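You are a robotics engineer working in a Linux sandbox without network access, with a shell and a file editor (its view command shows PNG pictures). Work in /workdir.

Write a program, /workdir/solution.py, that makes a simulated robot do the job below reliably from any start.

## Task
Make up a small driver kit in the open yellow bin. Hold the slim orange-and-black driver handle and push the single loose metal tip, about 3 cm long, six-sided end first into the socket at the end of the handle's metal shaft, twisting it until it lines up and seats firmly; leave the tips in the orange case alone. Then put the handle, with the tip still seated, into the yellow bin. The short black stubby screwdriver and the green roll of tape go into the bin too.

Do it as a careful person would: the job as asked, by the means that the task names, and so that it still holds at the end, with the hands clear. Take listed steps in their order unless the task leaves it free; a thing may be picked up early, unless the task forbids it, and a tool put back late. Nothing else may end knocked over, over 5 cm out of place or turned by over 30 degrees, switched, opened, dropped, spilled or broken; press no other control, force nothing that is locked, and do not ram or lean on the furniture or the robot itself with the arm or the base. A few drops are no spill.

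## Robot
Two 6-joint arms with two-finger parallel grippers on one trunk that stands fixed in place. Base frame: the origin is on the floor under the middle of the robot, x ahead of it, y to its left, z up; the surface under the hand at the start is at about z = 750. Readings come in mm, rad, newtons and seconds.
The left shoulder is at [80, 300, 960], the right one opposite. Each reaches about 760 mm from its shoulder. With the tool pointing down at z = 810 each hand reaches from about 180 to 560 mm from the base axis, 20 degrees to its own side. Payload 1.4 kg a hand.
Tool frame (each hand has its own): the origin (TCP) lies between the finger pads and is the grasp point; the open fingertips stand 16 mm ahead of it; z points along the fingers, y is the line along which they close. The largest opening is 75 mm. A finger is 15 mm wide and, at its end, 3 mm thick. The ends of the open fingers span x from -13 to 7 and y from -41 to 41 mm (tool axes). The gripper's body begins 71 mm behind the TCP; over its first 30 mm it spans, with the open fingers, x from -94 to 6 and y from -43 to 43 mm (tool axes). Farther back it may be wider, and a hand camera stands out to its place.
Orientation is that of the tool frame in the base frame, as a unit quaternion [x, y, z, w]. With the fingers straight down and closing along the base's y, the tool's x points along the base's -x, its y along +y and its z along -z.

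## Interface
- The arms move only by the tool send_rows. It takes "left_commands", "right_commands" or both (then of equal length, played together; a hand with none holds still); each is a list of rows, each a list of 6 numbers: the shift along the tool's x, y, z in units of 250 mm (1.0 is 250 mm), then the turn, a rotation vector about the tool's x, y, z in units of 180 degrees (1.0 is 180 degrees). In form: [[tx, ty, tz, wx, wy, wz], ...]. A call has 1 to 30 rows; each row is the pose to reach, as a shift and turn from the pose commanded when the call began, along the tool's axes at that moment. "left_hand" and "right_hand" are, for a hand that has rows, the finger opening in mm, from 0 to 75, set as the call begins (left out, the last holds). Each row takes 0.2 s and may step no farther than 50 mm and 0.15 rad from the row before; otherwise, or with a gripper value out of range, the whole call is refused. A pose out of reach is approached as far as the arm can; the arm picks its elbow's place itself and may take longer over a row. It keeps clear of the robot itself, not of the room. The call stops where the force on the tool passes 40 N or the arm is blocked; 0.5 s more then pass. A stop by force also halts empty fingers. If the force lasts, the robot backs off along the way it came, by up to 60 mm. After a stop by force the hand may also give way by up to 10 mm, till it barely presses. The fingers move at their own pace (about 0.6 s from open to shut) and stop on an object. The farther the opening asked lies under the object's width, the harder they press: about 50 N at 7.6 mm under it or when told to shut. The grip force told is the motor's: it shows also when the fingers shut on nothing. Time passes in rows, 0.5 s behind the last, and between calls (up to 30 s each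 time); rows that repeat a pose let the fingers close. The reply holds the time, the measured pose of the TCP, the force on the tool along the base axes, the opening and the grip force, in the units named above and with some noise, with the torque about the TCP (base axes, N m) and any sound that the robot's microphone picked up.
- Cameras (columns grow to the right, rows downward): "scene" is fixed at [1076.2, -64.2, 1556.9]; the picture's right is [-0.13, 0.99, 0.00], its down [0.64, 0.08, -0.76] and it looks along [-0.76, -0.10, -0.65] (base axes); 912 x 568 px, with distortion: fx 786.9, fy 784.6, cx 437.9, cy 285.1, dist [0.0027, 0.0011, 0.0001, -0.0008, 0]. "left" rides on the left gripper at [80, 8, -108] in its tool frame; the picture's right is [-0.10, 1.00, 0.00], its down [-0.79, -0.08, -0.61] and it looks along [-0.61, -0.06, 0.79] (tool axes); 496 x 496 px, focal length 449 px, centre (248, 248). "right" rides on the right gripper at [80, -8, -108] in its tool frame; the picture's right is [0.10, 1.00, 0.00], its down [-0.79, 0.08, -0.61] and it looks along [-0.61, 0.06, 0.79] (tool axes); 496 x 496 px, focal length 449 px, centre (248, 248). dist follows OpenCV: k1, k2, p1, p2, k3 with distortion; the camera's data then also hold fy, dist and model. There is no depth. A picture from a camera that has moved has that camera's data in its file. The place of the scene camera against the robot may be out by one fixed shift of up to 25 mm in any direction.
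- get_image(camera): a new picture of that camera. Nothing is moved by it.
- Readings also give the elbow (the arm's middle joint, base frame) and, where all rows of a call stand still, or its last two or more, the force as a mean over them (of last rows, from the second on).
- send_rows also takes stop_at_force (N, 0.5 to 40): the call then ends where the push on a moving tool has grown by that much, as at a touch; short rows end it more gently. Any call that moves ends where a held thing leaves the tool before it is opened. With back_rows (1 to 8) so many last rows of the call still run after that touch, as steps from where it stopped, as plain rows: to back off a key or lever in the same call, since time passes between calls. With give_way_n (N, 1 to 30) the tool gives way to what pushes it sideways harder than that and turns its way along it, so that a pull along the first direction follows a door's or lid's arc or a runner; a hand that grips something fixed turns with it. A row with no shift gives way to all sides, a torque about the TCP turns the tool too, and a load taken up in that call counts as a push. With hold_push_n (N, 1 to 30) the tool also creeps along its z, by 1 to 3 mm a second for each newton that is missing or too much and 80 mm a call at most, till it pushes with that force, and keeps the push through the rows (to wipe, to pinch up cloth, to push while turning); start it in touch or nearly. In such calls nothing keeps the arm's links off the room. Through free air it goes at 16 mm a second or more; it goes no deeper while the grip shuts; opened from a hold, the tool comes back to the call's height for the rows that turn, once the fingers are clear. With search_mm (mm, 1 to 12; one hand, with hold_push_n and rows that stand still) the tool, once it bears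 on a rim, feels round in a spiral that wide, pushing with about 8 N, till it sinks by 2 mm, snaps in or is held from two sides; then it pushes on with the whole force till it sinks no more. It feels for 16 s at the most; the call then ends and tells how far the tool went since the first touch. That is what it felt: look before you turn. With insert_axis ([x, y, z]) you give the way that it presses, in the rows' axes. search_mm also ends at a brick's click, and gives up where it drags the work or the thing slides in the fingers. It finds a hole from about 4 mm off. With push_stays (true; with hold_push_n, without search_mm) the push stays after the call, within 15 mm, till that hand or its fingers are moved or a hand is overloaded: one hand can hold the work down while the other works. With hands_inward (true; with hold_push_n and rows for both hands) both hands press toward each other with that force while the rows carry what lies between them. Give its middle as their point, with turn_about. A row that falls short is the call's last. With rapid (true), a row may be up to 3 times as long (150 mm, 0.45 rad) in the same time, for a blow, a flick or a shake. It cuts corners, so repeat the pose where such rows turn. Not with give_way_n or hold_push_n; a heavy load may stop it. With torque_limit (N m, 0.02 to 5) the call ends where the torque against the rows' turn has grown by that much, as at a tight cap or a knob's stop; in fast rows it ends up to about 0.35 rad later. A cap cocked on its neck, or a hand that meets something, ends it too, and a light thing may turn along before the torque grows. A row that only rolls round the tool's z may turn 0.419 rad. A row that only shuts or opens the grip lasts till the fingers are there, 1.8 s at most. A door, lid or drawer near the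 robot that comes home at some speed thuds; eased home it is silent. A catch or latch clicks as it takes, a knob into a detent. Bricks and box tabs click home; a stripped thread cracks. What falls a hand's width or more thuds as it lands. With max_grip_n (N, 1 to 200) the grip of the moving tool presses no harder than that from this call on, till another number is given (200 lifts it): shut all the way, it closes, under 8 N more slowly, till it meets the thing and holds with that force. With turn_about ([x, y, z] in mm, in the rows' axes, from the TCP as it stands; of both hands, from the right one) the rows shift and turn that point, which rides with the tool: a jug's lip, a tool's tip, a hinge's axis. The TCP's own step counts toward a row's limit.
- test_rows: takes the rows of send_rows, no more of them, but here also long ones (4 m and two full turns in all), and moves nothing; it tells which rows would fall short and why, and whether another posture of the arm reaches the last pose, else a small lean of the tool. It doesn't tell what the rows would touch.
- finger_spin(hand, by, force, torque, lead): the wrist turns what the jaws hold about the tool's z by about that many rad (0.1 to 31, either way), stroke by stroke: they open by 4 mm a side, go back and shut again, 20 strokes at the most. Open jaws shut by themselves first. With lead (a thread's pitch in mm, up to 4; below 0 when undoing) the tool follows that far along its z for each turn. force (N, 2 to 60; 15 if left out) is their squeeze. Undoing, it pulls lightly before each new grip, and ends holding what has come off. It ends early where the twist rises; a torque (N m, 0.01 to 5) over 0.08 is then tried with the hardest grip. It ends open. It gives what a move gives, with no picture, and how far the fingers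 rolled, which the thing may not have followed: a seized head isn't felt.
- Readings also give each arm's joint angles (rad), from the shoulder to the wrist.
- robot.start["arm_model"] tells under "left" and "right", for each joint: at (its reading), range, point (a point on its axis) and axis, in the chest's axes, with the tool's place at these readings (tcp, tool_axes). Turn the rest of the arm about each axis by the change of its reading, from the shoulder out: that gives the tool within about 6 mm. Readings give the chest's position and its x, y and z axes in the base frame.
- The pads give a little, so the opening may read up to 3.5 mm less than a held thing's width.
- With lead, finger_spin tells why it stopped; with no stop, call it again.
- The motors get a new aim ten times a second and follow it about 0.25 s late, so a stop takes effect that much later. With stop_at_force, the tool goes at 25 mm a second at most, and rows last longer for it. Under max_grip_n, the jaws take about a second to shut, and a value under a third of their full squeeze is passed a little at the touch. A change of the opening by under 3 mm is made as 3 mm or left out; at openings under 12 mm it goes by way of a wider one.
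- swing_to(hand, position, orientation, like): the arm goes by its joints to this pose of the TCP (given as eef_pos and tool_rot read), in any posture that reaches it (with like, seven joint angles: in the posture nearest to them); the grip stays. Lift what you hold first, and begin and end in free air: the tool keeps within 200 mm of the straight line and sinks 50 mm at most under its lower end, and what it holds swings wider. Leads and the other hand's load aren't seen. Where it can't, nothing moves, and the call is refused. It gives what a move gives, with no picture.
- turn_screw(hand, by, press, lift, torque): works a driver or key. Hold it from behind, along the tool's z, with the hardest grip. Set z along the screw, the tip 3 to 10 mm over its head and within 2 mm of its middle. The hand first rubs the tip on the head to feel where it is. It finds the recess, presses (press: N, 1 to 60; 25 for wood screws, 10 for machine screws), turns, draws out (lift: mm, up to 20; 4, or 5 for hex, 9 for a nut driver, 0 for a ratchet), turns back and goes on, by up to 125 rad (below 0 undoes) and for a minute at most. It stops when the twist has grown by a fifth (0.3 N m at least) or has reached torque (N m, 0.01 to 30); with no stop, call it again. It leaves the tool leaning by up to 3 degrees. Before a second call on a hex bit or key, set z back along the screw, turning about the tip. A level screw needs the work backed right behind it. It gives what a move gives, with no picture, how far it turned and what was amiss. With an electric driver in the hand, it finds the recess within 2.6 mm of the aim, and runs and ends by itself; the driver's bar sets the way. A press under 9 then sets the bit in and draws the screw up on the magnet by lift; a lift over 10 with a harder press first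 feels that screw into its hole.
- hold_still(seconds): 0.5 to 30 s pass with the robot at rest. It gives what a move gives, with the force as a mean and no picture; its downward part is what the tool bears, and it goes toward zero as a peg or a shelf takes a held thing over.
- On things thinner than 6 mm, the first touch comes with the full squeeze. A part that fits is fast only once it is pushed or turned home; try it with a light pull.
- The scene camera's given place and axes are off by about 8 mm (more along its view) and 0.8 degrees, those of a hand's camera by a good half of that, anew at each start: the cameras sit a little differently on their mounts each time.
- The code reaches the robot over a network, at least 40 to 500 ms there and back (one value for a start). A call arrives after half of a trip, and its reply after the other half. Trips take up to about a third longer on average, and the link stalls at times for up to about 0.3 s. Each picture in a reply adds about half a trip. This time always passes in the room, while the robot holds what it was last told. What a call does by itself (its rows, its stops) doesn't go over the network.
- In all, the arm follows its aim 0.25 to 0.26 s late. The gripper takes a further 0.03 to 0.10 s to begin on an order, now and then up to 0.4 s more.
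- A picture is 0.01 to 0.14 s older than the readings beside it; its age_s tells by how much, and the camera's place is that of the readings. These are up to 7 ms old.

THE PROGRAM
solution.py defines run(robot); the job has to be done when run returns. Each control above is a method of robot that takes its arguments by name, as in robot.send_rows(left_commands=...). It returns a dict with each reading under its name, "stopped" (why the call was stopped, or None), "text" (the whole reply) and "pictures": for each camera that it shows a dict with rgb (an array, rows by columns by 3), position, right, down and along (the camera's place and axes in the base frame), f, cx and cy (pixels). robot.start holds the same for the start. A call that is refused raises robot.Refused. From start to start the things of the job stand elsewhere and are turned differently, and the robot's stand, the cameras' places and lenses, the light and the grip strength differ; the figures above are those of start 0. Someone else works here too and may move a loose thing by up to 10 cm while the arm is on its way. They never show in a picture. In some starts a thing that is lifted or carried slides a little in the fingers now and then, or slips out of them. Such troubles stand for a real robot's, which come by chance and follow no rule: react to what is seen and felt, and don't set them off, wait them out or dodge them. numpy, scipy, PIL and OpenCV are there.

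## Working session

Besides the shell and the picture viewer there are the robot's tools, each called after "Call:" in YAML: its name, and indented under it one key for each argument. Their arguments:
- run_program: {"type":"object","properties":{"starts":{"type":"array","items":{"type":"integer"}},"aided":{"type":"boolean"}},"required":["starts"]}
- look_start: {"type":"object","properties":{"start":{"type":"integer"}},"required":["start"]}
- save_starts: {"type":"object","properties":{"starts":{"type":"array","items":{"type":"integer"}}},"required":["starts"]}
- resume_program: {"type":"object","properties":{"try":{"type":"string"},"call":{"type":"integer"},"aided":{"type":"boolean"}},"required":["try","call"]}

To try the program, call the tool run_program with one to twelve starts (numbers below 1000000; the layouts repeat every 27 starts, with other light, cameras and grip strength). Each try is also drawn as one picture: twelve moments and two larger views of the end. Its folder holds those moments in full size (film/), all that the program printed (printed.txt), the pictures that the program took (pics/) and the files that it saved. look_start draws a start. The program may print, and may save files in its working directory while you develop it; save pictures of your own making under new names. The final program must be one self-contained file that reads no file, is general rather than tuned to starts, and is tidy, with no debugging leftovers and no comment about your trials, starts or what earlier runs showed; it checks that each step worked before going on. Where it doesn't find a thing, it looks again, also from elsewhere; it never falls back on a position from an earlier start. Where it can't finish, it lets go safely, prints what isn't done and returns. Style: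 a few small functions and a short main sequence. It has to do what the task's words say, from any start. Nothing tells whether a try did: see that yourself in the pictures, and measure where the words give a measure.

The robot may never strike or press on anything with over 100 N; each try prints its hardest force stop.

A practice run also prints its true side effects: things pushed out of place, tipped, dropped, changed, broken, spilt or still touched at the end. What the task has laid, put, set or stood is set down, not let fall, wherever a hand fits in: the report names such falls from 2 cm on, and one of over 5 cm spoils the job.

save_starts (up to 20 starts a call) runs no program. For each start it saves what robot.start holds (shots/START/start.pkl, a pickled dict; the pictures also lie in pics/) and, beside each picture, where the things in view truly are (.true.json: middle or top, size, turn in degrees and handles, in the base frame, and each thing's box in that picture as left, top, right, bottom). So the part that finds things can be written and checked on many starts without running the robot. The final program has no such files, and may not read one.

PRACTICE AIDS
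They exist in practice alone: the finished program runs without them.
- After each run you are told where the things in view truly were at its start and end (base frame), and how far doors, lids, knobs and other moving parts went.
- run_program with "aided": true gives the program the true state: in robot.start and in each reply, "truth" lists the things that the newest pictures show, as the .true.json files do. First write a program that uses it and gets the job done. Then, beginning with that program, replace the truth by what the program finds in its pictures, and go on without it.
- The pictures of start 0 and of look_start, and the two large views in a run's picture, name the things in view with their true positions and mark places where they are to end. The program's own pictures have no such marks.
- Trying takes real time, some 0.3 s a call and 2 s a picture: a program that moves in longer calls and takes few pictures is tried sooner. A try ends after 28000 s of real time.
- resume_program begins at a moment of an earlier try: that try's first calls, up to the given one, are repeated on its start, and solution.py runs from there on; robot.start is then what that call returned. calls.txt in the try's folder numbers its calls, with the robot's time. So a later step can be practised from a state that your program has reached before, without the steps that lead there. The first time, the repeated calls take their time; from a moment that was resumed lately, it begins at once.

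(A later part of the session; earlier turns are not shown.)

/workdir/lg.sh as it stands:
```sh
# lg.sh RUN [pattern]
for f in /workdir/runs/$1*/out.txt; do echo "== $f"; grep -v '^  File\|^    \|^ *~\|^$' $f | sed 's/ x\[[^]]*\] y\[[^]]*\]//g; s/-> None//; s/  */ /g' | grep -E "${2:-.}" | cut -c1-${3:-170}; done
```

Call:
run_program:
  starts: [124,125,126,127,128,129,131,132,133,238]

```text
start 124: the program ran to its end; ended at 615 s after 292 calls; force stops 0; side effects: none; picture: runs/071_start124/film.png
truly, at the start (base frame, mm): bit handle middle [470.0, 200.0, 759.0], turned -90.0 degrees; parts bin middle [507.0, -228.0, 816.0], turned 91.0 degrees; insulating tape middle [425.0, 101.0, 759.0], turned -153.0 degrees; stubby screwdriver middle [508.0, 360.0, 766.0], turned 90.0 degrees; tweezers leg middle [602.0, 353.0, 754.0], turned to -0.0 degrees (shut 0.0, open 6.0); tweezers middle [608.0, 356.0, 754.0], turned 90.0 degrees; steel parts dish middle [680.0, 400.0, 759.0], turned 86.0 degrees; T10 star bit middle [430.0, -15.0, 752.0], turned -90.0 degrees; soldering iron plug middle [665.0, -370.0, 807.0], turned 90.0 degrees; small plastic cup middle [650.0, 580.0, 772.0], turned 90.0 degrees; foam swab middle [668.0, 634.0, 753.0], turned 1.0 degrees; disc drive eject button middle [729.0, -228.0, 765.0], slid to -0.0 (shut 0.0, open 2.0)
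truly, at the end (base frame, mm): bit handle middle [485.0, -267.0, 763.0], turned -88.0 degrees; parts bin middle [511.0, -231.0, 813.0], turned 92.0 degrees; insulating tape middle [578.0, -226.0, 763.0], turned -161.0 degrees; stubby screwdriver middle [490.0, -210.0, 770.0], turned -179.0 degrees; T10 star bit middle [431.0, -269.0, 763.0], turned -88.0 degrees; tweezers leg middle [602.0, 353.0, 754.0], turned to -0.0 degrees (shut 0.0, open 6.0); tweezers middle [608.0, 356.0, 754.0], turned 90.0 degrees; soldering iron plug middle [665.0, -370.0, 807.0], turned 90.0 degrees; bench socket switch middle [665.0, -449.0, 789.0], turned to -14.0 degrees (shut -14.0, open 14.0); small plastic cup middle [650.0, 580.0, 772.0], turned 90.0 degrees; steel parts dish middle [680.0, 400.0, 759.0], turned 86.0 degrees
truly, parts that move: tweezers leg turns from 0 (shut) to 6 (open) degrees: -0 at the start, -0 to -0 on the way, -0 at the end; disc drive eject button slides from 0 (shut) to 2 (open) mm: -0 at the start, -0 to -0 on the way, -0 at the end; disc drive tray slides from 0 (shut) to 95 (open) mm: 0 at the start, 0 to 0 on the way, 0 at the end; bench socket switch turns from -14 (shut) to 14 (open) degrees: -14 at the start, -14 to -14 on the way, -14 at the end; bit case lid turns from 0 (shut) to 180 (open) degrees: 180 at the start, 180 to 180 on the way, 180 at the end; multimeter dial turns from 0 (shut) to 120 (open) degrees: 0 at the start, 0 to 0 on the way, 0 at the end

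start 125: the program ran to its end; ended at 730 s after 370 calls; force stops 0; side effects: none; picture: runs/071_start125/film.png
truly, at the start (base frame, mm): bit handle middle [520.0, 100.0, 759.0], turned -90.0 degrees; parts bin middle [557.0, -328.0, 816.0], turned 91.0 degrees; insulating tape middle [583.0, -10.0, 759.0], turned -38.0 degrees; stubby screwdriver middle [470.0, 211.0, 766.0], turned -92.0 degrees; T10 star bit middle [480.0, -115.0, 752.0], turned -90.0 degrees; tweezers leg middle [652.0, 253.0, 754.0], turned to -0.0 degrees (shut 0.0, open 6.0); tweezers middle [658.0, 256.0, 754.0], turned 90.0 degrees; steel parts dish middle [730.0, 300.0, 759.0], turned 86.0 degrees; soldering iron plug middle [715.0, -470.0, 807.0], turned 90.0 degrees; bench socket switch middle [715.0, -549.0, 789.0], turned to -14.0 degrees (shut -14.0, open 14.0); soldering iron cord middle [831.0, -277.0, 778.0]
truly, at the end (base frame, mm): bit handle middle [547.0, -365.0, 763.0], turned -89.0 degrees; parts bin middle [558.0, -330.0, 812.0], turned 91.0 degrees; insulating tape middle [634.0, -354.0, 763.0], turned -74.0 degrees; stubby screwdriver middle [554.0, -318.0, 770.0], turned -179.0 degrees; T10 star bit middle [493.0, -366.0, 763.0], turned -89.0 degrees; soldering iron plug middle [715.0, -470.0, 807.0], turned 90.0 degrees
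truly, parts that move: tweezers leg turns from 0 (shut) to 6 (open) degrees: -0 at the start, -0 to -0 on the way, -0 at the end; bench socket switch turns from -14 (shut) to 14 (open) degrees: -14 at the start, -14 to -14 on the way, -14 at the end; disc drive tray slides from 0 (shut) to 95 (open) mm: 0 at the start, 0 to 0 on the way, 0 at the end; disc drive eject button slides from 0 (shut) to 2 (open) mm: -0 at the start, -0 to -0 on the way, -0 at the end; bit case lid turns from 0 (shut) to 180 (open) degrees: 180 at the start, 180 to 180 on the way, 180 at the end; board holder jaw slides from 0 (shut) to 60 (open) mm: -0 at the start, -0 to -0 on the way, -0 at the end

start 126: the program ran to its end; ended at 642 s after 291 calls; force stops 0; side effects: none; picture: runs/071_start126/film.png
truly, at the start (base frame, mm): bit handle middle [420.0, 100.0, 759.0], turned -90.0 degrees; parts bin middle [457.0, -328.0, 816.0], turned 91.0 degrees; insulating tape middle [444.0, -79.0, 759.0], turned -41.0 degrees; stubby screwdriver middle [347.0, 231.0, 766.0], turned -25.0 degrees; tweezers leg middle [552.0, 253.0, 754.0], turned to -0.0 degrees (shut 0.0, open 6.0); tweezers middle [558.0, 256.0, 754.0], turned 90.0 degrees; T10 star bit middle [380.0, -115.0, 752.0], turned -90.0 degrees; steel parts dish middle [630.0, 300.0, 759.0], turned 86.0 degrees; small plastic cup middle [600.0, 480.0, 772.0], turned 90.0 degrees; foam swab middle [618.0, 534.0, 753.0], turned 1.0 degrees; soldering iron plug middle [615.0, -470.0, 807.0], turned 90.0 degrees; modem card middle [778.0, 265.0, 754.0], turned 78.0 degrees; laptop speaker middle [783.0, 224.0, 756.0], turned 105.0 degrees; multimeter middle [662.0, 600.0, 770.0], turned 90.0 degrees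; multimeter dial middle [669.0, 600.0, 783.0], turned to 0.0 degrees (shut 0.0, open 120.0); soldering iron cord middle [731.0, -277.0, 778.0]
truly, at the end (base frame, mm): bit handle middle [439.0, -353.0, 763.0], turned -90.0 degrees; parts bin middle [458.0, -326.0, 812.0], turned 92.0 degrees; insulating tape middle [520.0, -290.0, 763.0], turned 19.0 degrees; stubby screwdriver middle [439.0, -299.0, 770.0], turned -171.0 degrees; soldering iron plug middle [615.0, -470.0, 807.0], turned 90.0 degrees; small plastic cup middle [600.0, 480.0, 772.0], turned 90.0 degrees; foam swab middle [618.0, 534.0, 753.0], turned 1.0 degrees; bench socket switch middle [615.0, -549.0, 789.0], turned to -14.0 degrees (shut -14.0, open 14.0); tweezers leg middle [552.0, 253.0, 754.0], turned to -0.0 degrees (shut 0.0, open 6.0); tweezers middle [558.0, 256.0, 754.0], turned 90.0 degrees; steel parts dish middle [630.0, 300.0, 759.0], turned 86.0 degrees; multimeter dial middle [669.0, 600.0, 783.0], turned to 0.0 degrees (shut 0.0, open 120.0); multimeter middle [662.0, 600.0, 770.0], turned 90.0 degrees
truly, parts that move: tweezers leg turns from 0 (shut) to 6 (open) degrees: -0 at the start, -0 to -0 on the way, -0 at the end; multimeter dial turns from 0 (shut) to 120 (open) degrees: 0 at the start, 0 to 0 on the way, 0 at the end; disc drive tray slides from 0 (shut) to 95 (open) mm: 0 at the start, 0 to 0 on the way, 0 at the end; disc drive eject button slides from 0 (shut) to 2 (open) mm: -0 at the start, -0 to -0 on the way, -0 at the end; bench socket switch turns from -14 (shut) to 14 (open) degrees: -14 at the start, -14 to -14 on the way, -14 at the end; bit case lid turns from 0 (shut) to 180 (open) degrees: 180 at the start, 180 to 180 on the way, 180 at the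 end

start 127: the program ran to its end; ended at 599 s after 298 calls; force stops 0; side effects: none; picture: runs/071_start127/film.png
truly, at the start (base frame, mm): bit handle middle [470.0, 150.0, 759.0], turned -90.0 degrees; parts bin middle [507.0, -278.0, 816.0], turned 91.0 degrees; insulating tape middle [483.0, 5.0, 759.0], turned 94.0 degrees; stubby screwdriver middle [452.0, 414.0, 766.0], turned -173.0 degrees; tweezers leg middle [602.0, 303.0, 754.0], turned to -0.0 degrees (shut 0.0, open 6.0); tweezers middle [608.0, 306.0, 754.0], turned 90.0 degrees; T10 star bit middle [430.0, -65.0, 752.0], turned -90.0 degrees; steel parts dish middle [680.0, 350.0, 759.0], turned 86.0 degrees; small plastic cup middle [650.0, 530.0, 772.0], turned 90.0 degrees; soldering iron plug middle [665.0, -420.0, 807.0], turned 90.0 degrees; bench socket switch middle [665.0, -499.0, 789.0], turned to -14.0 degrees (shut -14.0, open 14.0)
truly, at the end (base frame, mm): bit handle middle [488.0, -301.0, 763.0], turned -90.0 degrees; parts bin middle [509.0, -275.0, 812.0], turned 92.0 degrees; insulating tape middle [573.0, -249.0, 763.0], turned 124.0 degrees; stubby screwdriver middle [487.0, -247.0, 770.0], turned -175.0 degrees; tweezers leg middle [602.0, 303.0, 754.0], turned to -0.0 degrees (shut 0.0, open 6.0); tweezers middle [608.0, 306.0, 754.0], turned 90.0 degrees; soldering iron plug middle [665.0, -420.0, 807.0], turned 90.0 degrees; bench socket switch middle [665.0, -499.0, 789.0], turned to -14.0 degrees (shut -14.0, open 14.0); small plastic cup middle [650.0, 530.0, 772.0], turned 90.0 degrees; steel parts dish middle [680.0, 350.0, 759.0], turned 86.0 degrees
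truly, parts that move: tweezers leg turns from 0 (shut) to 6 (open) degrees: -0 at the start, -0 to -0 on the way, -0 at the end; bench socket switch turns from -14 (shut) to 14 (open) degrees: -14 at the start, -14 to -14 on the way, -14 at the end; disc drive eject button slides from 0 (shut) to 2 (open) mm: -0 at the start, -0 to -0 on the way, -0 at the end; disc drive tray slides from 0 (shut) to 95 (open) mm: 0 at the start, 0 to 0 on the way, 0 at the end; bit case lid turns from 0 (shut) to 180 (open) degrees: 180 at the start, 180 to 180 on the way, 180 at the end

start 128: the program ran to its end; ended at 817 s after 359 calls; force stops 0; side effects: none; picture: runs/071_start128/film.png
truly, at the start (base frame, mm): bit handle middle [470.0, 200.0, 759.0], turned -90.0 degrees; parts bin middle [507.0, -228.0, 816.0], turned 91.0 degrees; insulating tape middle [464.0, 109.0, 759.0], turned 46.0 degrees; stubby screwdriver middle [382.0, 382.0, 766.0], turned 150.0 degrees; tweezers leg middle [602.0, 353.0, 754.0], turned to -0.0 degrees (shut 0.0, open 6.0); tweezers middle [608.0, 356.0, 754.0], turned 90.0 degrees; steel parts dish middle [680.0, 400.0, 759.0], turned 86.0 degrees; T10 star bit middle [430.0, -15.0, 752.0], turned -90.0 degrees; soldering iron plug middle [665.0, -370.0, 807.0], turned 90.0 degrees; bench socket switch middle [665.0, -449.0, 789.0], turned to -14.0 degrees (shut -14.0, open 14.0)
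truly, at the end (base frame, mm): bit handle middle [487.0, -252.0, 763.0], turned -90.0 degrees; parts bin middle [509.0, -226.0, 813.0], turned 91.0 degrees; insulating tape middle [574.0, -194.0, 763.0], turned 76.0 degrees; soldering iron plug middle [665.0, -370.0, 807.0], turned 90.0 degrees; bench socket switch middle [665.0, -449.0, 789.0], turned to -14.0 degrees (shut -14.0, open 14.0)
truly, parts that move: tweezers leg turns from 0 (shut) to 6 (open) degrees: -0 at the start, -0 to -0 on the way, -0 at the end; bench socket switch turns from -14 (shut) to 14 (open) degrees: -14 at the start, -14 to -14 on the way, -14 at the end; disc drive tray slides from 0 (shut) to 95 (open) mm: 0 at the start, 0 to 0 on the way, 0 at the end; disc drive eject button slides from 0 (shut) to 2 (open) mm: -0 at the start, -0 to -0 on the way, -0 at the end; bit case lid turns from 0 (shut) to 180 (open) degrees: 180 at the start, 180 to 180 on the way, 180 at the end

start 129: the program ran to its end; ended at 765 s after 346 calls; force stops 0; side effects: none; picture: runs/071_start129/film.png
truly, at the start (base frame, mm): bit handle middle [470.0, 200.0, 759.0], turned -90.0 degrees; parts bin middle [507.0, -228.0, 816.0], turned 91.0 degrees; insulating tape middle [439.0, 119.0, 759.0], turned -22.0 degrees; stubby screwdriver middle [427.0, 321.0, 766.0], turned 39.0 degrees; tweezers leg middle [602.0, 353.0, 754.0], turned to -0.0 degrees (shut 0.0, open 6.0); tweezers middle [608.0, 356.0, 754.0], turned 90.0 degrees; steel parts dish middle [680.0, 400.0, 759.0], turned 86.0 degrees; T10 star bit middle [430.0, -15.0, 752.0], turned -90.0 degrees; soldering iron plug middle [665.0, -370.0, 807.0], turned 90.0 degrees; bench socket switch middle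 [665.0, -449.0, 789.0], turned to -14.0 degrees (shut -14.0, open 14.0)
truly, at the end (base frame, mm): bit handle middle [487.0, -263.0, 763.0], turned -88.0 degrees; parts bin middle [507.0, -228.0, 812.0], turned 92.0 degrees; insulating tape middle [574.0, -208.0, 763.0], turned -51.0 degrees; stubby screwdriver middle [486.0, -213.0, 770.0], turned -175.0 degrees; soldering iron plug middle [665.0, -370.0, 807.0], turned 90.0 degrees; bench socket switch middle [665.0, -449.0, 789.0], turned to -14.0 degrees (shut -14.0, open 14.0)
truly, parts that move: tweezers leg turns from 0 (shut) to 6 (open) degrees: -0 at the start, -0 to -0 on the way, -0 at the end; bench socket switch turns from -14 (shut) to 14 (open) degrees: -14 at the start, -14 to -14 on the way, -14 at the end; disc drive eject button slides from 0 (shut) to 2 (open) mm: -0 at the start, -0 to -0 on the way, -0 at the end; bit case lid turns from 0 (shut) to 180 (open) degrees: 180 at the start, 180 to 180 on the way, 180 at the end; disc drive tray slides from 0 (shut) to 95 (open) mm: 0 at the start, 0 to 0 on the way, 0 at the end; hinge leaf turns from 0 (shut) to 175 (open) degrees: -0 at the start, -0 to -0 on the way, -0 at the end
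Setback: a move was cut short: stopped in row 5 (left hand): the held thing left the tool; the commanded pose is now the measured one.
Setback: a move was cut short: stopped in row 1 (right hand): the held thing left the tool; the commanded pose is now the measured one.

start 131: the program ran to its end; ended at 778 s after 338 calls; force stops 0; side effects: none; picture: runs/071_start131/film.png
truly, at the start (base frame, mm): bit handle middle [420.0, 100.0, 759.0], turned -90.0 degrees; parts bin middle [457.0, -328.0, 816.0], turned 91.0 degrees; insulating tape middle [429.0, -37.0, 759.0], turned -92.0 degrees; stubby screwdriver middle [370.0, 324.0, 766.0], turned -53.0 degrees; tweezers leg middle [552.0, 253.0, 754.0], turned to -0.0 degrees (shut 0.0, open 6.0); tweezers middle [558.0, 256.0, 754.0], turned 90.0 degrees; steel parts dish middle [630.0, 300.0, 759.0], turned 86.0 degrees; small plastic cup middle [600.0, 480.0, 772.0], turned 90.0 degrees; foam swab middle [618.0, 534.0, 753.0], turned 1.0 degrees; soldering iron plug middle [615.0, -470.0, 807.0], turned 90.0 degrees; modem card middle [778.0, 265.0, 754.0], turned 78.0 degrees; bench socket switch middle [615.0, -549.0, 789.0], turned to -14.0 degrees (shut -14.0, open 14.0); laptop speaker middle [783.0, 224.0, 756.0], turned 105.0 degrees; multimeter middle [662.0, 600.0, 770.0], turned 90.0 degrees; soldering iron cord middle [731.0, -277.0, 778.0]; bit case lid middle [815.0, 247.0, 753.0], turned to 180.0 degrees (shut 0.0, open 180.0)
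truly, at the end (base frame, mm): bit handle middle [437.0, -350.0, 763.0], turned -91.0 degrees; parts bin middle [460.0, -326.0, 812.0], turned 91.0 degrees; insulating tape middle [524.0, -297.0, 763.0], turned -30.0 degrees; stubby screwdriver middle [442.0, -300.0, 770.0], turned 175.0 degrees; soldering iron plug middle [615.0, -470.0, 807.0], turned 90.0 degrees; small plastic cup middle [600.0, 480.0, 772.0], turned 90.0 degrees; bench socket switch middle [615.0, -549.0, 789.0], turned to -14.0 degrees (shut -14.0, open 14.0); foam swab middle [618.0, 534.0, 753.0], turned 1.0 degrees; tweezers leg middle [552.0, 253.0, 754.0], turned to -0.0 degrees (shut 0.0, open 6.0); tweezers middle [558.0, 256.0, 754.0], turned 90.0 degrees; steel parts dish middle [630.0, 300.0, 759.0], turned 86.0 degrees; multimeter middle [662.0, 600.0, 770.0], turned 90.0 degrees
truly, parts that move: tweezers leg turns from 0 (shut) to 6 (open) degrees: -0 at the start, -0 to -0 on the way, -0 at the end; bench socket switch turns from -14 (shut) to 14 (open) degrees: -14 at the start, -14 to -14 on the way, -14 at the end; bit case lid turns from 0 (shut) to 180 (open) degrees: 180 at the start, 180 to 180 on the way, 180 at the end; disc drive tray slides from 0 (shut) to 95 (open) mm: 0 at the start, 0 to 0 on the way, 0 at the end; disc drive eject button slides from 0 (shut) to 2 (open) mm: -0 at the start, -0 to -0 on the way, -0 at the end
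Setback: the right hand does not hold the tip.
Setback: a move was cut short: stopped in row 6 (right hand): the held thing left the tool; the commanded pose is now the measured one.

start 132: the program ran to its end; ended at 745 s after 343 calls; force stops 0; side effects: none; picture: runs/071_start132/film.png
truly, at the start (base frame, mm): bit handle middle [470.0, 150.0, 759.0], turned -90.0 degrees; parts bin middle [507.0, -278.0, 816.0], turned 91.0 degrees; insulating tape middle [377.0, 229.0, 759.0], turned -98.0 degrees; stubby screwdriver middle [392.0, 343.0, 766.0], turned 68.0 degrees; tweezers leg middle [602.0, 303.0, 754.0], turned to -0.0 degrees (shut 0.0, open 6.0); tweezers middle [608.0, 306.0, 754.0], turned 90.0 degrees; T10 star bit middle [430.0, -65.0, 752.0], turned -90.0 degrees; steel parts dish middle [680.0, 350.0, 759.0], turned 86.0 degrees; small plastic cup middle [650.0, 530.0, 772.0], turned 90.0 degrees; soldering iron plug middle [665.0, -420.0, 807.0], turned 90.0 degrees; foam swab middle [668.0, 584.0, 753.0], turned 1.0 degrees; bench socket switch middle [665.0, -499.0, 789.0], turned to -14.0 degrees (shut -14.0, open 14.0); modem card middle [828.0, 315.0, 754.0], turned 78.0 degrees
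truly, at the end (base frame, mm): bit handle middle [492.0, -302.0, 763.0], turned -90.0 degrees; parts bin middle [510.0, -273.0, 812.0], turned 91.0 degrees; insulating tape middle [577.0, -261.0, 763.0], turned -76.0 degrees; stubby screwdriver middle [497.0, -252.0, 770.0], turned 177.0 degrees; tweezers leg middle [602.0, 303.0, 754.0], turned to -0.0 degrees (shut 0.0, open 6.0); tweezers middle [608.0, 306.0, 754.0], turned 90.0 degrees; soldering iron plug middle [665.0, -420.0, 807.0], turned 90.0 degrees; bench socket switch middle [665.0, -499.0, 789.0], turned to -14.0 degrees (shut -14.0, open 14.0); small plastic cup middle [650.0, 530.0, 772.0], turned 90.0 degrees; foam swab middle [668.0, 584.0, 753.0], turned 1.0 degrees; steel parts dish middle [680.0, 350.0, 759.0], turned 86.0 degrees
truly, parts that move: tweezers leg turns from 0 (shut) to 6 (open) degrees: -0 at the start, -0 to -0 on the way, -0 at the end; bench socket switch turns from -14 (shut) to 14 (open) degrees: -14 at the start, -14 to -14 on the way, -14 at the end; disc drive tray slides from 0 (shut) to 95 (open) mm: 0 at the start, 0 to 0 on the way, 0 at the end; disc drive eject button slides from 0 (shut) to 2 (open) mm: -0 at the start, -0 to -0 on the way, -0 at the end; bit case lid turns from 0 (shut) to 180 (open) degrees: 180 at the start, 180 to 180 on the way, 180 at the end; multimeter dial turns from 0 (shut) to 120 (open) degrees: 0 at the start, 0 to 0 on the way, 0 at the end

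start 133: the program ran to its end; ended at 637 s after 281 calls; force stops 0; side effects: none; picture: runs/071_start133/film.png
truly, at the start (base frame, mm): bit handle middle [420.0, 100.0, 759.0], turned -90.0 degrees; parts bin middle [457.0, -328.0, 816.0], turned 91.0 degrees; insulating tape middle [306.0, 70.0, 759.0], turned -23.0 degrees; stubby screwdriver middle [342.0, 305.0, 766.0], turned -119.0 degrees; tweezers leg middle [552.0, 253.0, 754.0], turned to -0.0 degrees (shut 0.0, open 6.0); tweezers middle [558.0, 256.0, 754.0], turned 90.0 degrees; T10 star bit middle [380.0, -115.0, 752.0], turned -90.0 degrees; steel parts dish middle [630.0, 300.0, 759.0], turned 86.0 degrees; small plastic cup middle [600.0, 480.0, 772.0], turned 90.0 degrees; foam swab middle [618.0, 534.0, 753.0], turned 1.0 degrees; modem card middle [778.0, 265.0, 754.0], turned 78.0 degrees; laptop speaker middle [783.0, 224.0, 756.0], turned 105.0 degrees; multimeter middle [662.0, 600.0, 770.0], turned 90.0 degrees; multimeter dial middle [669.0, 600.0, 783.0], turned to 0.0 degrees (shut 0.0, open 120.0); soldering iron cord middle [731.0, -277.0, 778.0]; bit case lid middle [815.0, 247.0, 753.0], turned to 180.0 degrees (shut 0.0, open 180.0)
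truly, at the end (base frame, mm): bit handle middle [435.0, -356.0, 763.0], turned -88.0 degrees; parts bin middle [458.0, -327.0, 812.0], turned 91.0 degrees; insulating tape middle [532.0, -341.0, 763.0], turned 13.0 degrees; stubby screwdriver middle [437.0, -303.0, 770.0], turned -180.0 degrees; soldering iron plug middle [615.0, -470.0, 807.0], turned 90.0 degrees; small plastic cup middle [600.0, 480.0, 772.0], turned 90.0 degrees; tweezers leg middle [552.0, 253.0, 754.0], turned to -0.0 degrees (shut 0.0, open 6.0); bench socket switch middle [615.0, -549.0, 789.0], turned to -14.0 degrees (shut -14.0, open 14.0); foam swab middle [618.0, 534.0, 753.0], turned 1.0 degrees; tweezers middle [558.0, 256.0, 754.0], turned 90.0 degrees; steel parts dish middle [630.0, 300.0, 759.0], turned 86.0 degrees; multimeter dial middle [669.0, 600.0, 783.0], turned to 0.0 degrees (shut 0.0, open 120.0); multimeter middle [662.0, 600.0, 770.0], turned 90.0 degrees
truly, parts that move: tweezers leg turns from 0 (shut) to 6 (open) degrees: -0 at the start, -0 to -0 on the way, -0 at the end; multimeter dial turns from 0 (shut) to 120 (open) degrees: 0 at the start, 0 to 0 on the way, 0 at the end; bit case lid turns from 0 (shut) to 180 (open) degrees: 180 at the start, 180 to 180 on the way, 180 at the end; disc drive tray slides from 0 (shut) to 95 (open) mm: 0 at the start, 0 to 0 on the way, 0 at the end; bench socket switch turns from -14 (shut) to 14 (open) degrees: -14 at the start, -14 to -14 on the way, -14 at the end; disc drive eject button slides from 0 (shut) to 2 (open) mm: -0 at the start, -0 to -0 on the way, -0 at the end

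start 238: the program ran to its end; ended at 3723 s after 1149 calls; force stops 0; side effects: none; picture: runs/071_start238/film.png
truly, at the start (base frame, mm): bit handle middle [226.0, 297.0, 759.0], turned -45.0 degrees; parts bin middle [555.0, 21.0, 816.0], turned 136.0 degrees; insulating tape middle [366.0, 272.0, 759.0], turned 56.0 degrees; stubby screwdriver middle [73.0, 477.0, 766.0], turned -57.0 degrees; laptop bottom shell middle [529.0, 434.0, 775.0], turned 135.0 degrees; T10 star bit middle [350.0, 117.0, 752.0], turned -45.0 degrees; laptop display middle [550.0, 435.0, 758.0], turned 135.0 degrees; soldering iron cord middle [713.0, 251.0, 778.0]; white aerial wire middle [670.0, 473.0, 762.0]; display hinge rail middle [711.0, 336.0, 754.0], turned -138.0 degrees; disc drive tray middle [733.0, 233.0, 764.0], slid to 0.0 (shut 0.0, open 95.0); laptop speaker middle [396.0, 641.0, 756.0], turned 150.0 degrees; grey aerial wire middle [698.0, 491.0, 769.0]; disc drive middle [743.0, 238.0, 765.0], turned 142.0 degrees; palm rest middle [752.0, 241.0, 756.0], turned 135.0 degrees; fan rotor middle [571.0, 622.0, 765.0], turned to 0.0 degrees (shut 0.0, open 360.0)
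truly, at the end (base frame, mm): parts bin middle [560.0, 28.0, 816.0], turned 135.0 degrees; insulating tape middle [586.0, 82.0, 768.0], turned 142.0 degrees; stubby screwdriver middle [73.0, 477.0, 766.0], turned -57.0 degrees; tweezers middle [214.0, 505.0, 754.0], turned 135.0 degrees; tweezers leg middle [211.0, 498.0, 754.0], turned to -0.0 degrees (shut 0.0, open 6.0); steel parts dish middle [233.0, 587.0, 759.0], turned 131.0 degrees; laptop bottom shell middle [533.0, 433.0, 775.0], turned 135.0 degrees; laptop speaker middle [396.0, 641.0, 756.0], turned 150.0 degrees; laptop display middle [550.0, 435.0, 758.0], turned 135.0 degrees; modem card middle [362.0, 667.0, 754.0], turned 123.0 degrees; bit case lid middle [401.0, 680.0, 753.0], turned to 180.0 degrees (shut 0.0, open 180.0); latch block middle [385.0, 710.0, 757.0], turned 155.0 degrees; radio card middle [430.0, 696.0, 754.0], turned 143.0 degrees; fan rotor middle [571.0, 622.0, 765.0], turned to 0.0 degrees (shut 0.0, open 360.0); small plastic cup middle [85.0, 693.0, 772.0], turned 135.0 degrees; washer middle [481.0, 732.0, 754.0], turned 134.0 degrees
truly, parts that move: disc drive tray slides from 0 (shut) to 95 (open) mm: 0 at the start, 0 to 0 on the way, 0 at the end; fan rotor turns from 0 (shut) to 360 (open) degrees: 0 at the start, 0 to 0 on the way, 0 at the end; bit case lid turns from 0 (shut) to 180 (open) degrees: 180 at the start, 180 to 180 on the way, 180 at the end; tweezers leg turns from 0 (shut) to 6 (open) degrees: -0 at the start, -0 to -0 on the way, -0 at the end; bench socket switch turns from -14 (shut) to 14 (open) degrees: -14 at the start, -14 to -14 on the way, -14 at the end; disc drive eject button slides from 0 (shut) to 2 (open) mm: -0 at the start, -0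 to -0 on the way, -0 at the end; multimeter dial turns from 0 (shut) to 120 (open) degrees: 0 at the start, 0 to 0 on the way, 0 at the end
Setback: the stubby was not found.
Setback: the stubby was not found.
Setback: the stubby was not found.
Setback: the stubby was not found.
Not done: the stubby is not in the bin.
```

```bash
cd /workdir; ls; sh lg.sh 071_start238 'candidates stubby|not found|setback' 130 | head -60
```

```text
__pycache__
build.sh
cv.py
dbg.py
dev.py
dev_tail.py
dt.py
ed.py
endv.py
exp.py
exp1.py
exp2.py
exp3.py
exp4.py
exp_head.py
exp_ins.py
exp_pick.py
fine.py
fine2.py
geo.py
geo2.py
ib.py
kin.py
lg.sh
lv.py
ms.py
mt.sh
out.txt
pics
prof.py
reg.py
runs
sg.py
shots
show.sh
soft.py
solution.py
src
src_bak1
start0
t_det.py
t_hand.py
t_place.py
t_scene.py
tipz.py
tl.py
tools.py
view.py
vis.py
== /workdir/runs/071_start238/out.txt
 [296] candidates stubby [330. 50. 750.] 520 -> (stubby[414.7 497. ] 217 s0.13, stubby[493.6 343. ] 30 s0.12) 
 [304] candidates stubby [330. 50. 750.] 520 -> (stubby[386.8 221.9] 28 s0.09, stubby[174. 221.7] 98 s0.02) 
 [304] candidates stubby [330. 50. 750.] 520 -> (stubby[512.7 528.3] 37 s0.32, stubby[493.6 343. ] 30 s0.12) 
 [313] candidates stubby [330. 50. 750.] 520 -> (stubby[ 471.9 -240.5] 234 s0.08, stubby[ 144. -259.5] 350 s0.05) 
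 [313] candidates stubby [330. 50. 750.] 520 -> (stubby[415.1 496.3] 216 s0.13, stubby[493.6 343. ] 30 s0.12) 
 [318] candidates stubby [330. 50. 750.] 520 -> (stubby[354.7 494. ] 214 s0.11, stubby[122.1 426.6] 92 s0.08) 
 [318] candidates stubby [330. 50. 750.] 520 -> (stubby[512.9 528.3] 37 s0.31, stubby[415. 496.1] 216 s0.16) 
 [324] candidates stubby [330. 50. 750.] 520 -> (stubby[ 78.6 -382.6] 242 s0.05) 
 [324] candidates stubby [330. 50. 750.] 520 -> (stubby[512.9 528.3] 37 s0.31, stubby[415.1 496.1] 216 s0.16) 
 [330] candidates stubby [330. 50. 750.] 520 -> (stubby[449.3 347.3] 307 s0.10, stubby[153. 214.7] 101 s0.06) 
 [330] candidates stubby [330. 50. 750.] 520 -> (stubby[680.4 253.4] 210 s0.33, stubby[512.7 529.4] 39 s0.32) 
 [336] candidates stubby [330. 50. 750.] 520 -> (stubby[ 203.6 -116.4] 50 s0.12, stubby[ 456.5 -409.5] 207 s0.08) 
 [336] candidates stubby [330. 50. 750.] 520 -> (stubby[680.3 253.3] 210 s0.33, stubby[513.1 529.1] 39 s0.32) 
 [341] candidates stubby [330. 50. 750.] 520 -> (stubby[410.7 401. ] 129 s0.13, stubby[145.4 288.4] 71 s0.13) 
 [341] candidates stubby [330. 50. 750.] 520 -> (stubby[512.7 528.6] 37 s0.32, stubby[415. 496.1] 215 s0.16) 
 [346] candidates stubby [330. 50. 750.] 520 -> (stubby[ 148.5 -282.9] 281 s0.13) 
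 [346] candidates stubby [330. 50. 750.] 520 -> (stubby[512.7 528.3] 37 s0.31, stubby[415.4 496.5] 214 s0.15) 
 [351] candidates stubby [330. 50. 750.] 520 -> (stubby[444. 364.3] 139 s0.15, stubby[360.8 471. ] 298 s0.11) 
 [351] candidates stubby [330. 50. 750.] 520 -> (stubby[138.2 554.3] 306 s0.22, stubby[493.8 343.2] 30 s0.12) 
 [356] candidates stubby [330. 50. 750.] 520 -> (stubby[ 137.4 -389.3] 113 s0.04) 
 [356] candidates stubby [330. 50. 750.] 520 -> (stubby[136.2 557.4] 306 s0.19, stubby[493. 345.] 27 s0.13) 
 [362] candidates stubby [330. 50. 750.] 520 -> (stubby[ 727.9 -317.6] 225 s0.08, stubby[ 451.9 -211.4] 205 s0.06) 
 [362] candidates stubby [330. 50. 750.] 520 -> (stubby[402.1 406.9] 131 s0.13, stubby[492.6 343.4] 29 s0.12) 
 [371] candidates stubby [330. 50. 750.] 520 -> (stubby[624. 315.4] 159 s0.45, stubby[688.2 279.3] 219 s0.36) 
 [375] candidates stubby [624. 315.4 767. ] 160 -> (stubby[687.8 265.2] 51 s0.31, stubby[733.9 364.7] 225 s0.21) 
 [375] candidates stubby [330. 50. 750.] 520 -> (stubby[414.6 496.9] 217 s0.13, stubby[493.6 343. ] 30 s0.12) 
 [380] candidates stubby [330. 50. 750.] 520 -> () 
 [380] candidates stubby [330. 50. 750.] 520 -> (stubby[513.1 527.9] 38 s0.32, stubby[492.6 343.4] 29 s0.14) 
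 [386] candidates stubby [330. 50. 750.] 520 -> () 
 [386] candidates stubby [330. 50. 750.] 520 -> (stubby[512.7 528.6] 37 s0.32, stubby[493. 345.] 27 s0.14) 
 [392] candidates stubby [330. 50. 750.] 520 -> (stubby[531.8 291.3] 307 s0.20) 
 [392] candidates stubby [330. 50. 750.] 520 -> (stubby[401.3 407.5] 131 s0.13, stubby[492.2 343.4] 29 s0.13) 
 [398] candidates stubby [330. 50. 750.] 520 -> () 
 [398] candidates stubby [330. 50. 750.] 520 -> (stubby[401.3 407.5] 131 s0.13, stubby[492.6 343.4] 29 s0.13) 
 [403] candidates stubby [330. 50. 750.] 520 -> (stubby[485.1 322.8] 120 s0.10) 
 [403] candidates stubby [330. 50. 750.] 520 -> (stubby[414.7 496.8] 217 s0.13, stubby[493.6 343. ] 30 s0.12) 
 [408] candidates stubby [330. 50. 750.] 520 -> (stubby[ 613.4 -424.2] 206 s0.07) 
 [408] candidates stubby [330. 50. 750.] 520 -> (stubby[415.1 496.4] 216 s0.12, stubby[493. 345.4] 28 s0.12) 
 [413] candidates stubby [330. 50. 750.] 520 -> (stubby[551.6 544.8] 70 s0.28, stubby[565.4 462.5] 327 s0.13) 
 [413] candidates stubby [330. 50. 750.] 520 -> (stubby[415.4 496.5] 214 s0.12, stubby[493. 345.4] 28 s0.12) 
 [418] candidates stubby [330. 50. 750.] 520 -> () 
 [418] candidates stubby [330. 50. 750.] 520 -> (stubby[512.7 528.6] 37 s0.31, stubby[493. 345.4] 28 s0.12) 
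 [424] candidates stubby [330. 50. 750.] 520 -> (stubby[453.2 -93.8] 64 s0.09, stubby[179.3 67.4] 86 s0.09) 
 [424] candidates stubby [330. 50. 750.] 520 -> (stubby[401.1 407.5] 131 s0.13, stubby[492.2 343.4] 29 s0.12) 
 [433] candidates stubby [330. 50. 750.] 520 -> (stubby[178. -78.4] 252 s0.11) 
 [433] candidates stubby [330. 50. 750.] 520 -> (stubby[415. 496.1] 215 s0.13, stubby[493. 345.4] 28 s0.12) 
 [438] candidates stubby [330. 50. 750.] 520 -> (stubby[380.2 521.2] 211 s0.24, stubby[258.5 581.2] 109 s0.12) 
 [438] candidates stubby [330. 50. 750.] 520 -> (stubby[416.3 497.6] 214 s0.13, stubby[493.8 343.2] 30 s0.13) 
 [444] candidates stubby [330. 50. 750.] 520 -> () 
 [444] candidates stubby [330. 50. 750.] 520 -> (stubby[415.1 496.2] 216 s0.14, stubby[493.8 343.2] 30 s0.13) 
 [450] candidates stubby [330. 50. 750.] 520 -> (stubby[385.9 261. ] 355 s0.06) 
 [450] candidates stubby [330. 50. 750.] 520 -> (stubby[415.1 496.2] 216 s0.13, stubby[490.1 342.4] 28 s0.13) 
 [456] candidates stubby [330. 50. 750.] 520 -> (stubby[ 242. -150.8] 267 s0.10, stubby[ 650.8 -145.7] 263 s0.08) 
 [456] candidates stubby [330. 50. 750.] 520 -> (stubby[415. 496.1] 215 s0.14, stubby[481.6 337.7] 24 s0.11) 
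 [461] candidates stubby [330. 50. 750.] 520 -> (stubby[478.5 307.4] 117 s0.13, stubby[591.2 407.3] 211 s0.12) 
 [461] candidates stubby [330. 50. 750.] 520 -> (stubby[513.1 527.9] 38 s0.32, stubby[493.6 343. ] 30 s0.12) 
 [466] candidates stubby [330. 50. 750.] 520 -> (stubby[ 271.8 -231.3] 275 s0.09, stubby[ 660.7 -345.9] 81 s0.08) 
 [466] candidates stubby [330. 50. 750.] 520 -> (stubby[415.4 496.9] 214 s0.13, stubby[493.4 345.8] 28 s0.12) 
 [471] candidates stubby [330. 50. 750.] 520 -> (stubby[502.5 541.4] 153 s0.20, stubby[451.9 353.1] 145 s0.11) 
```

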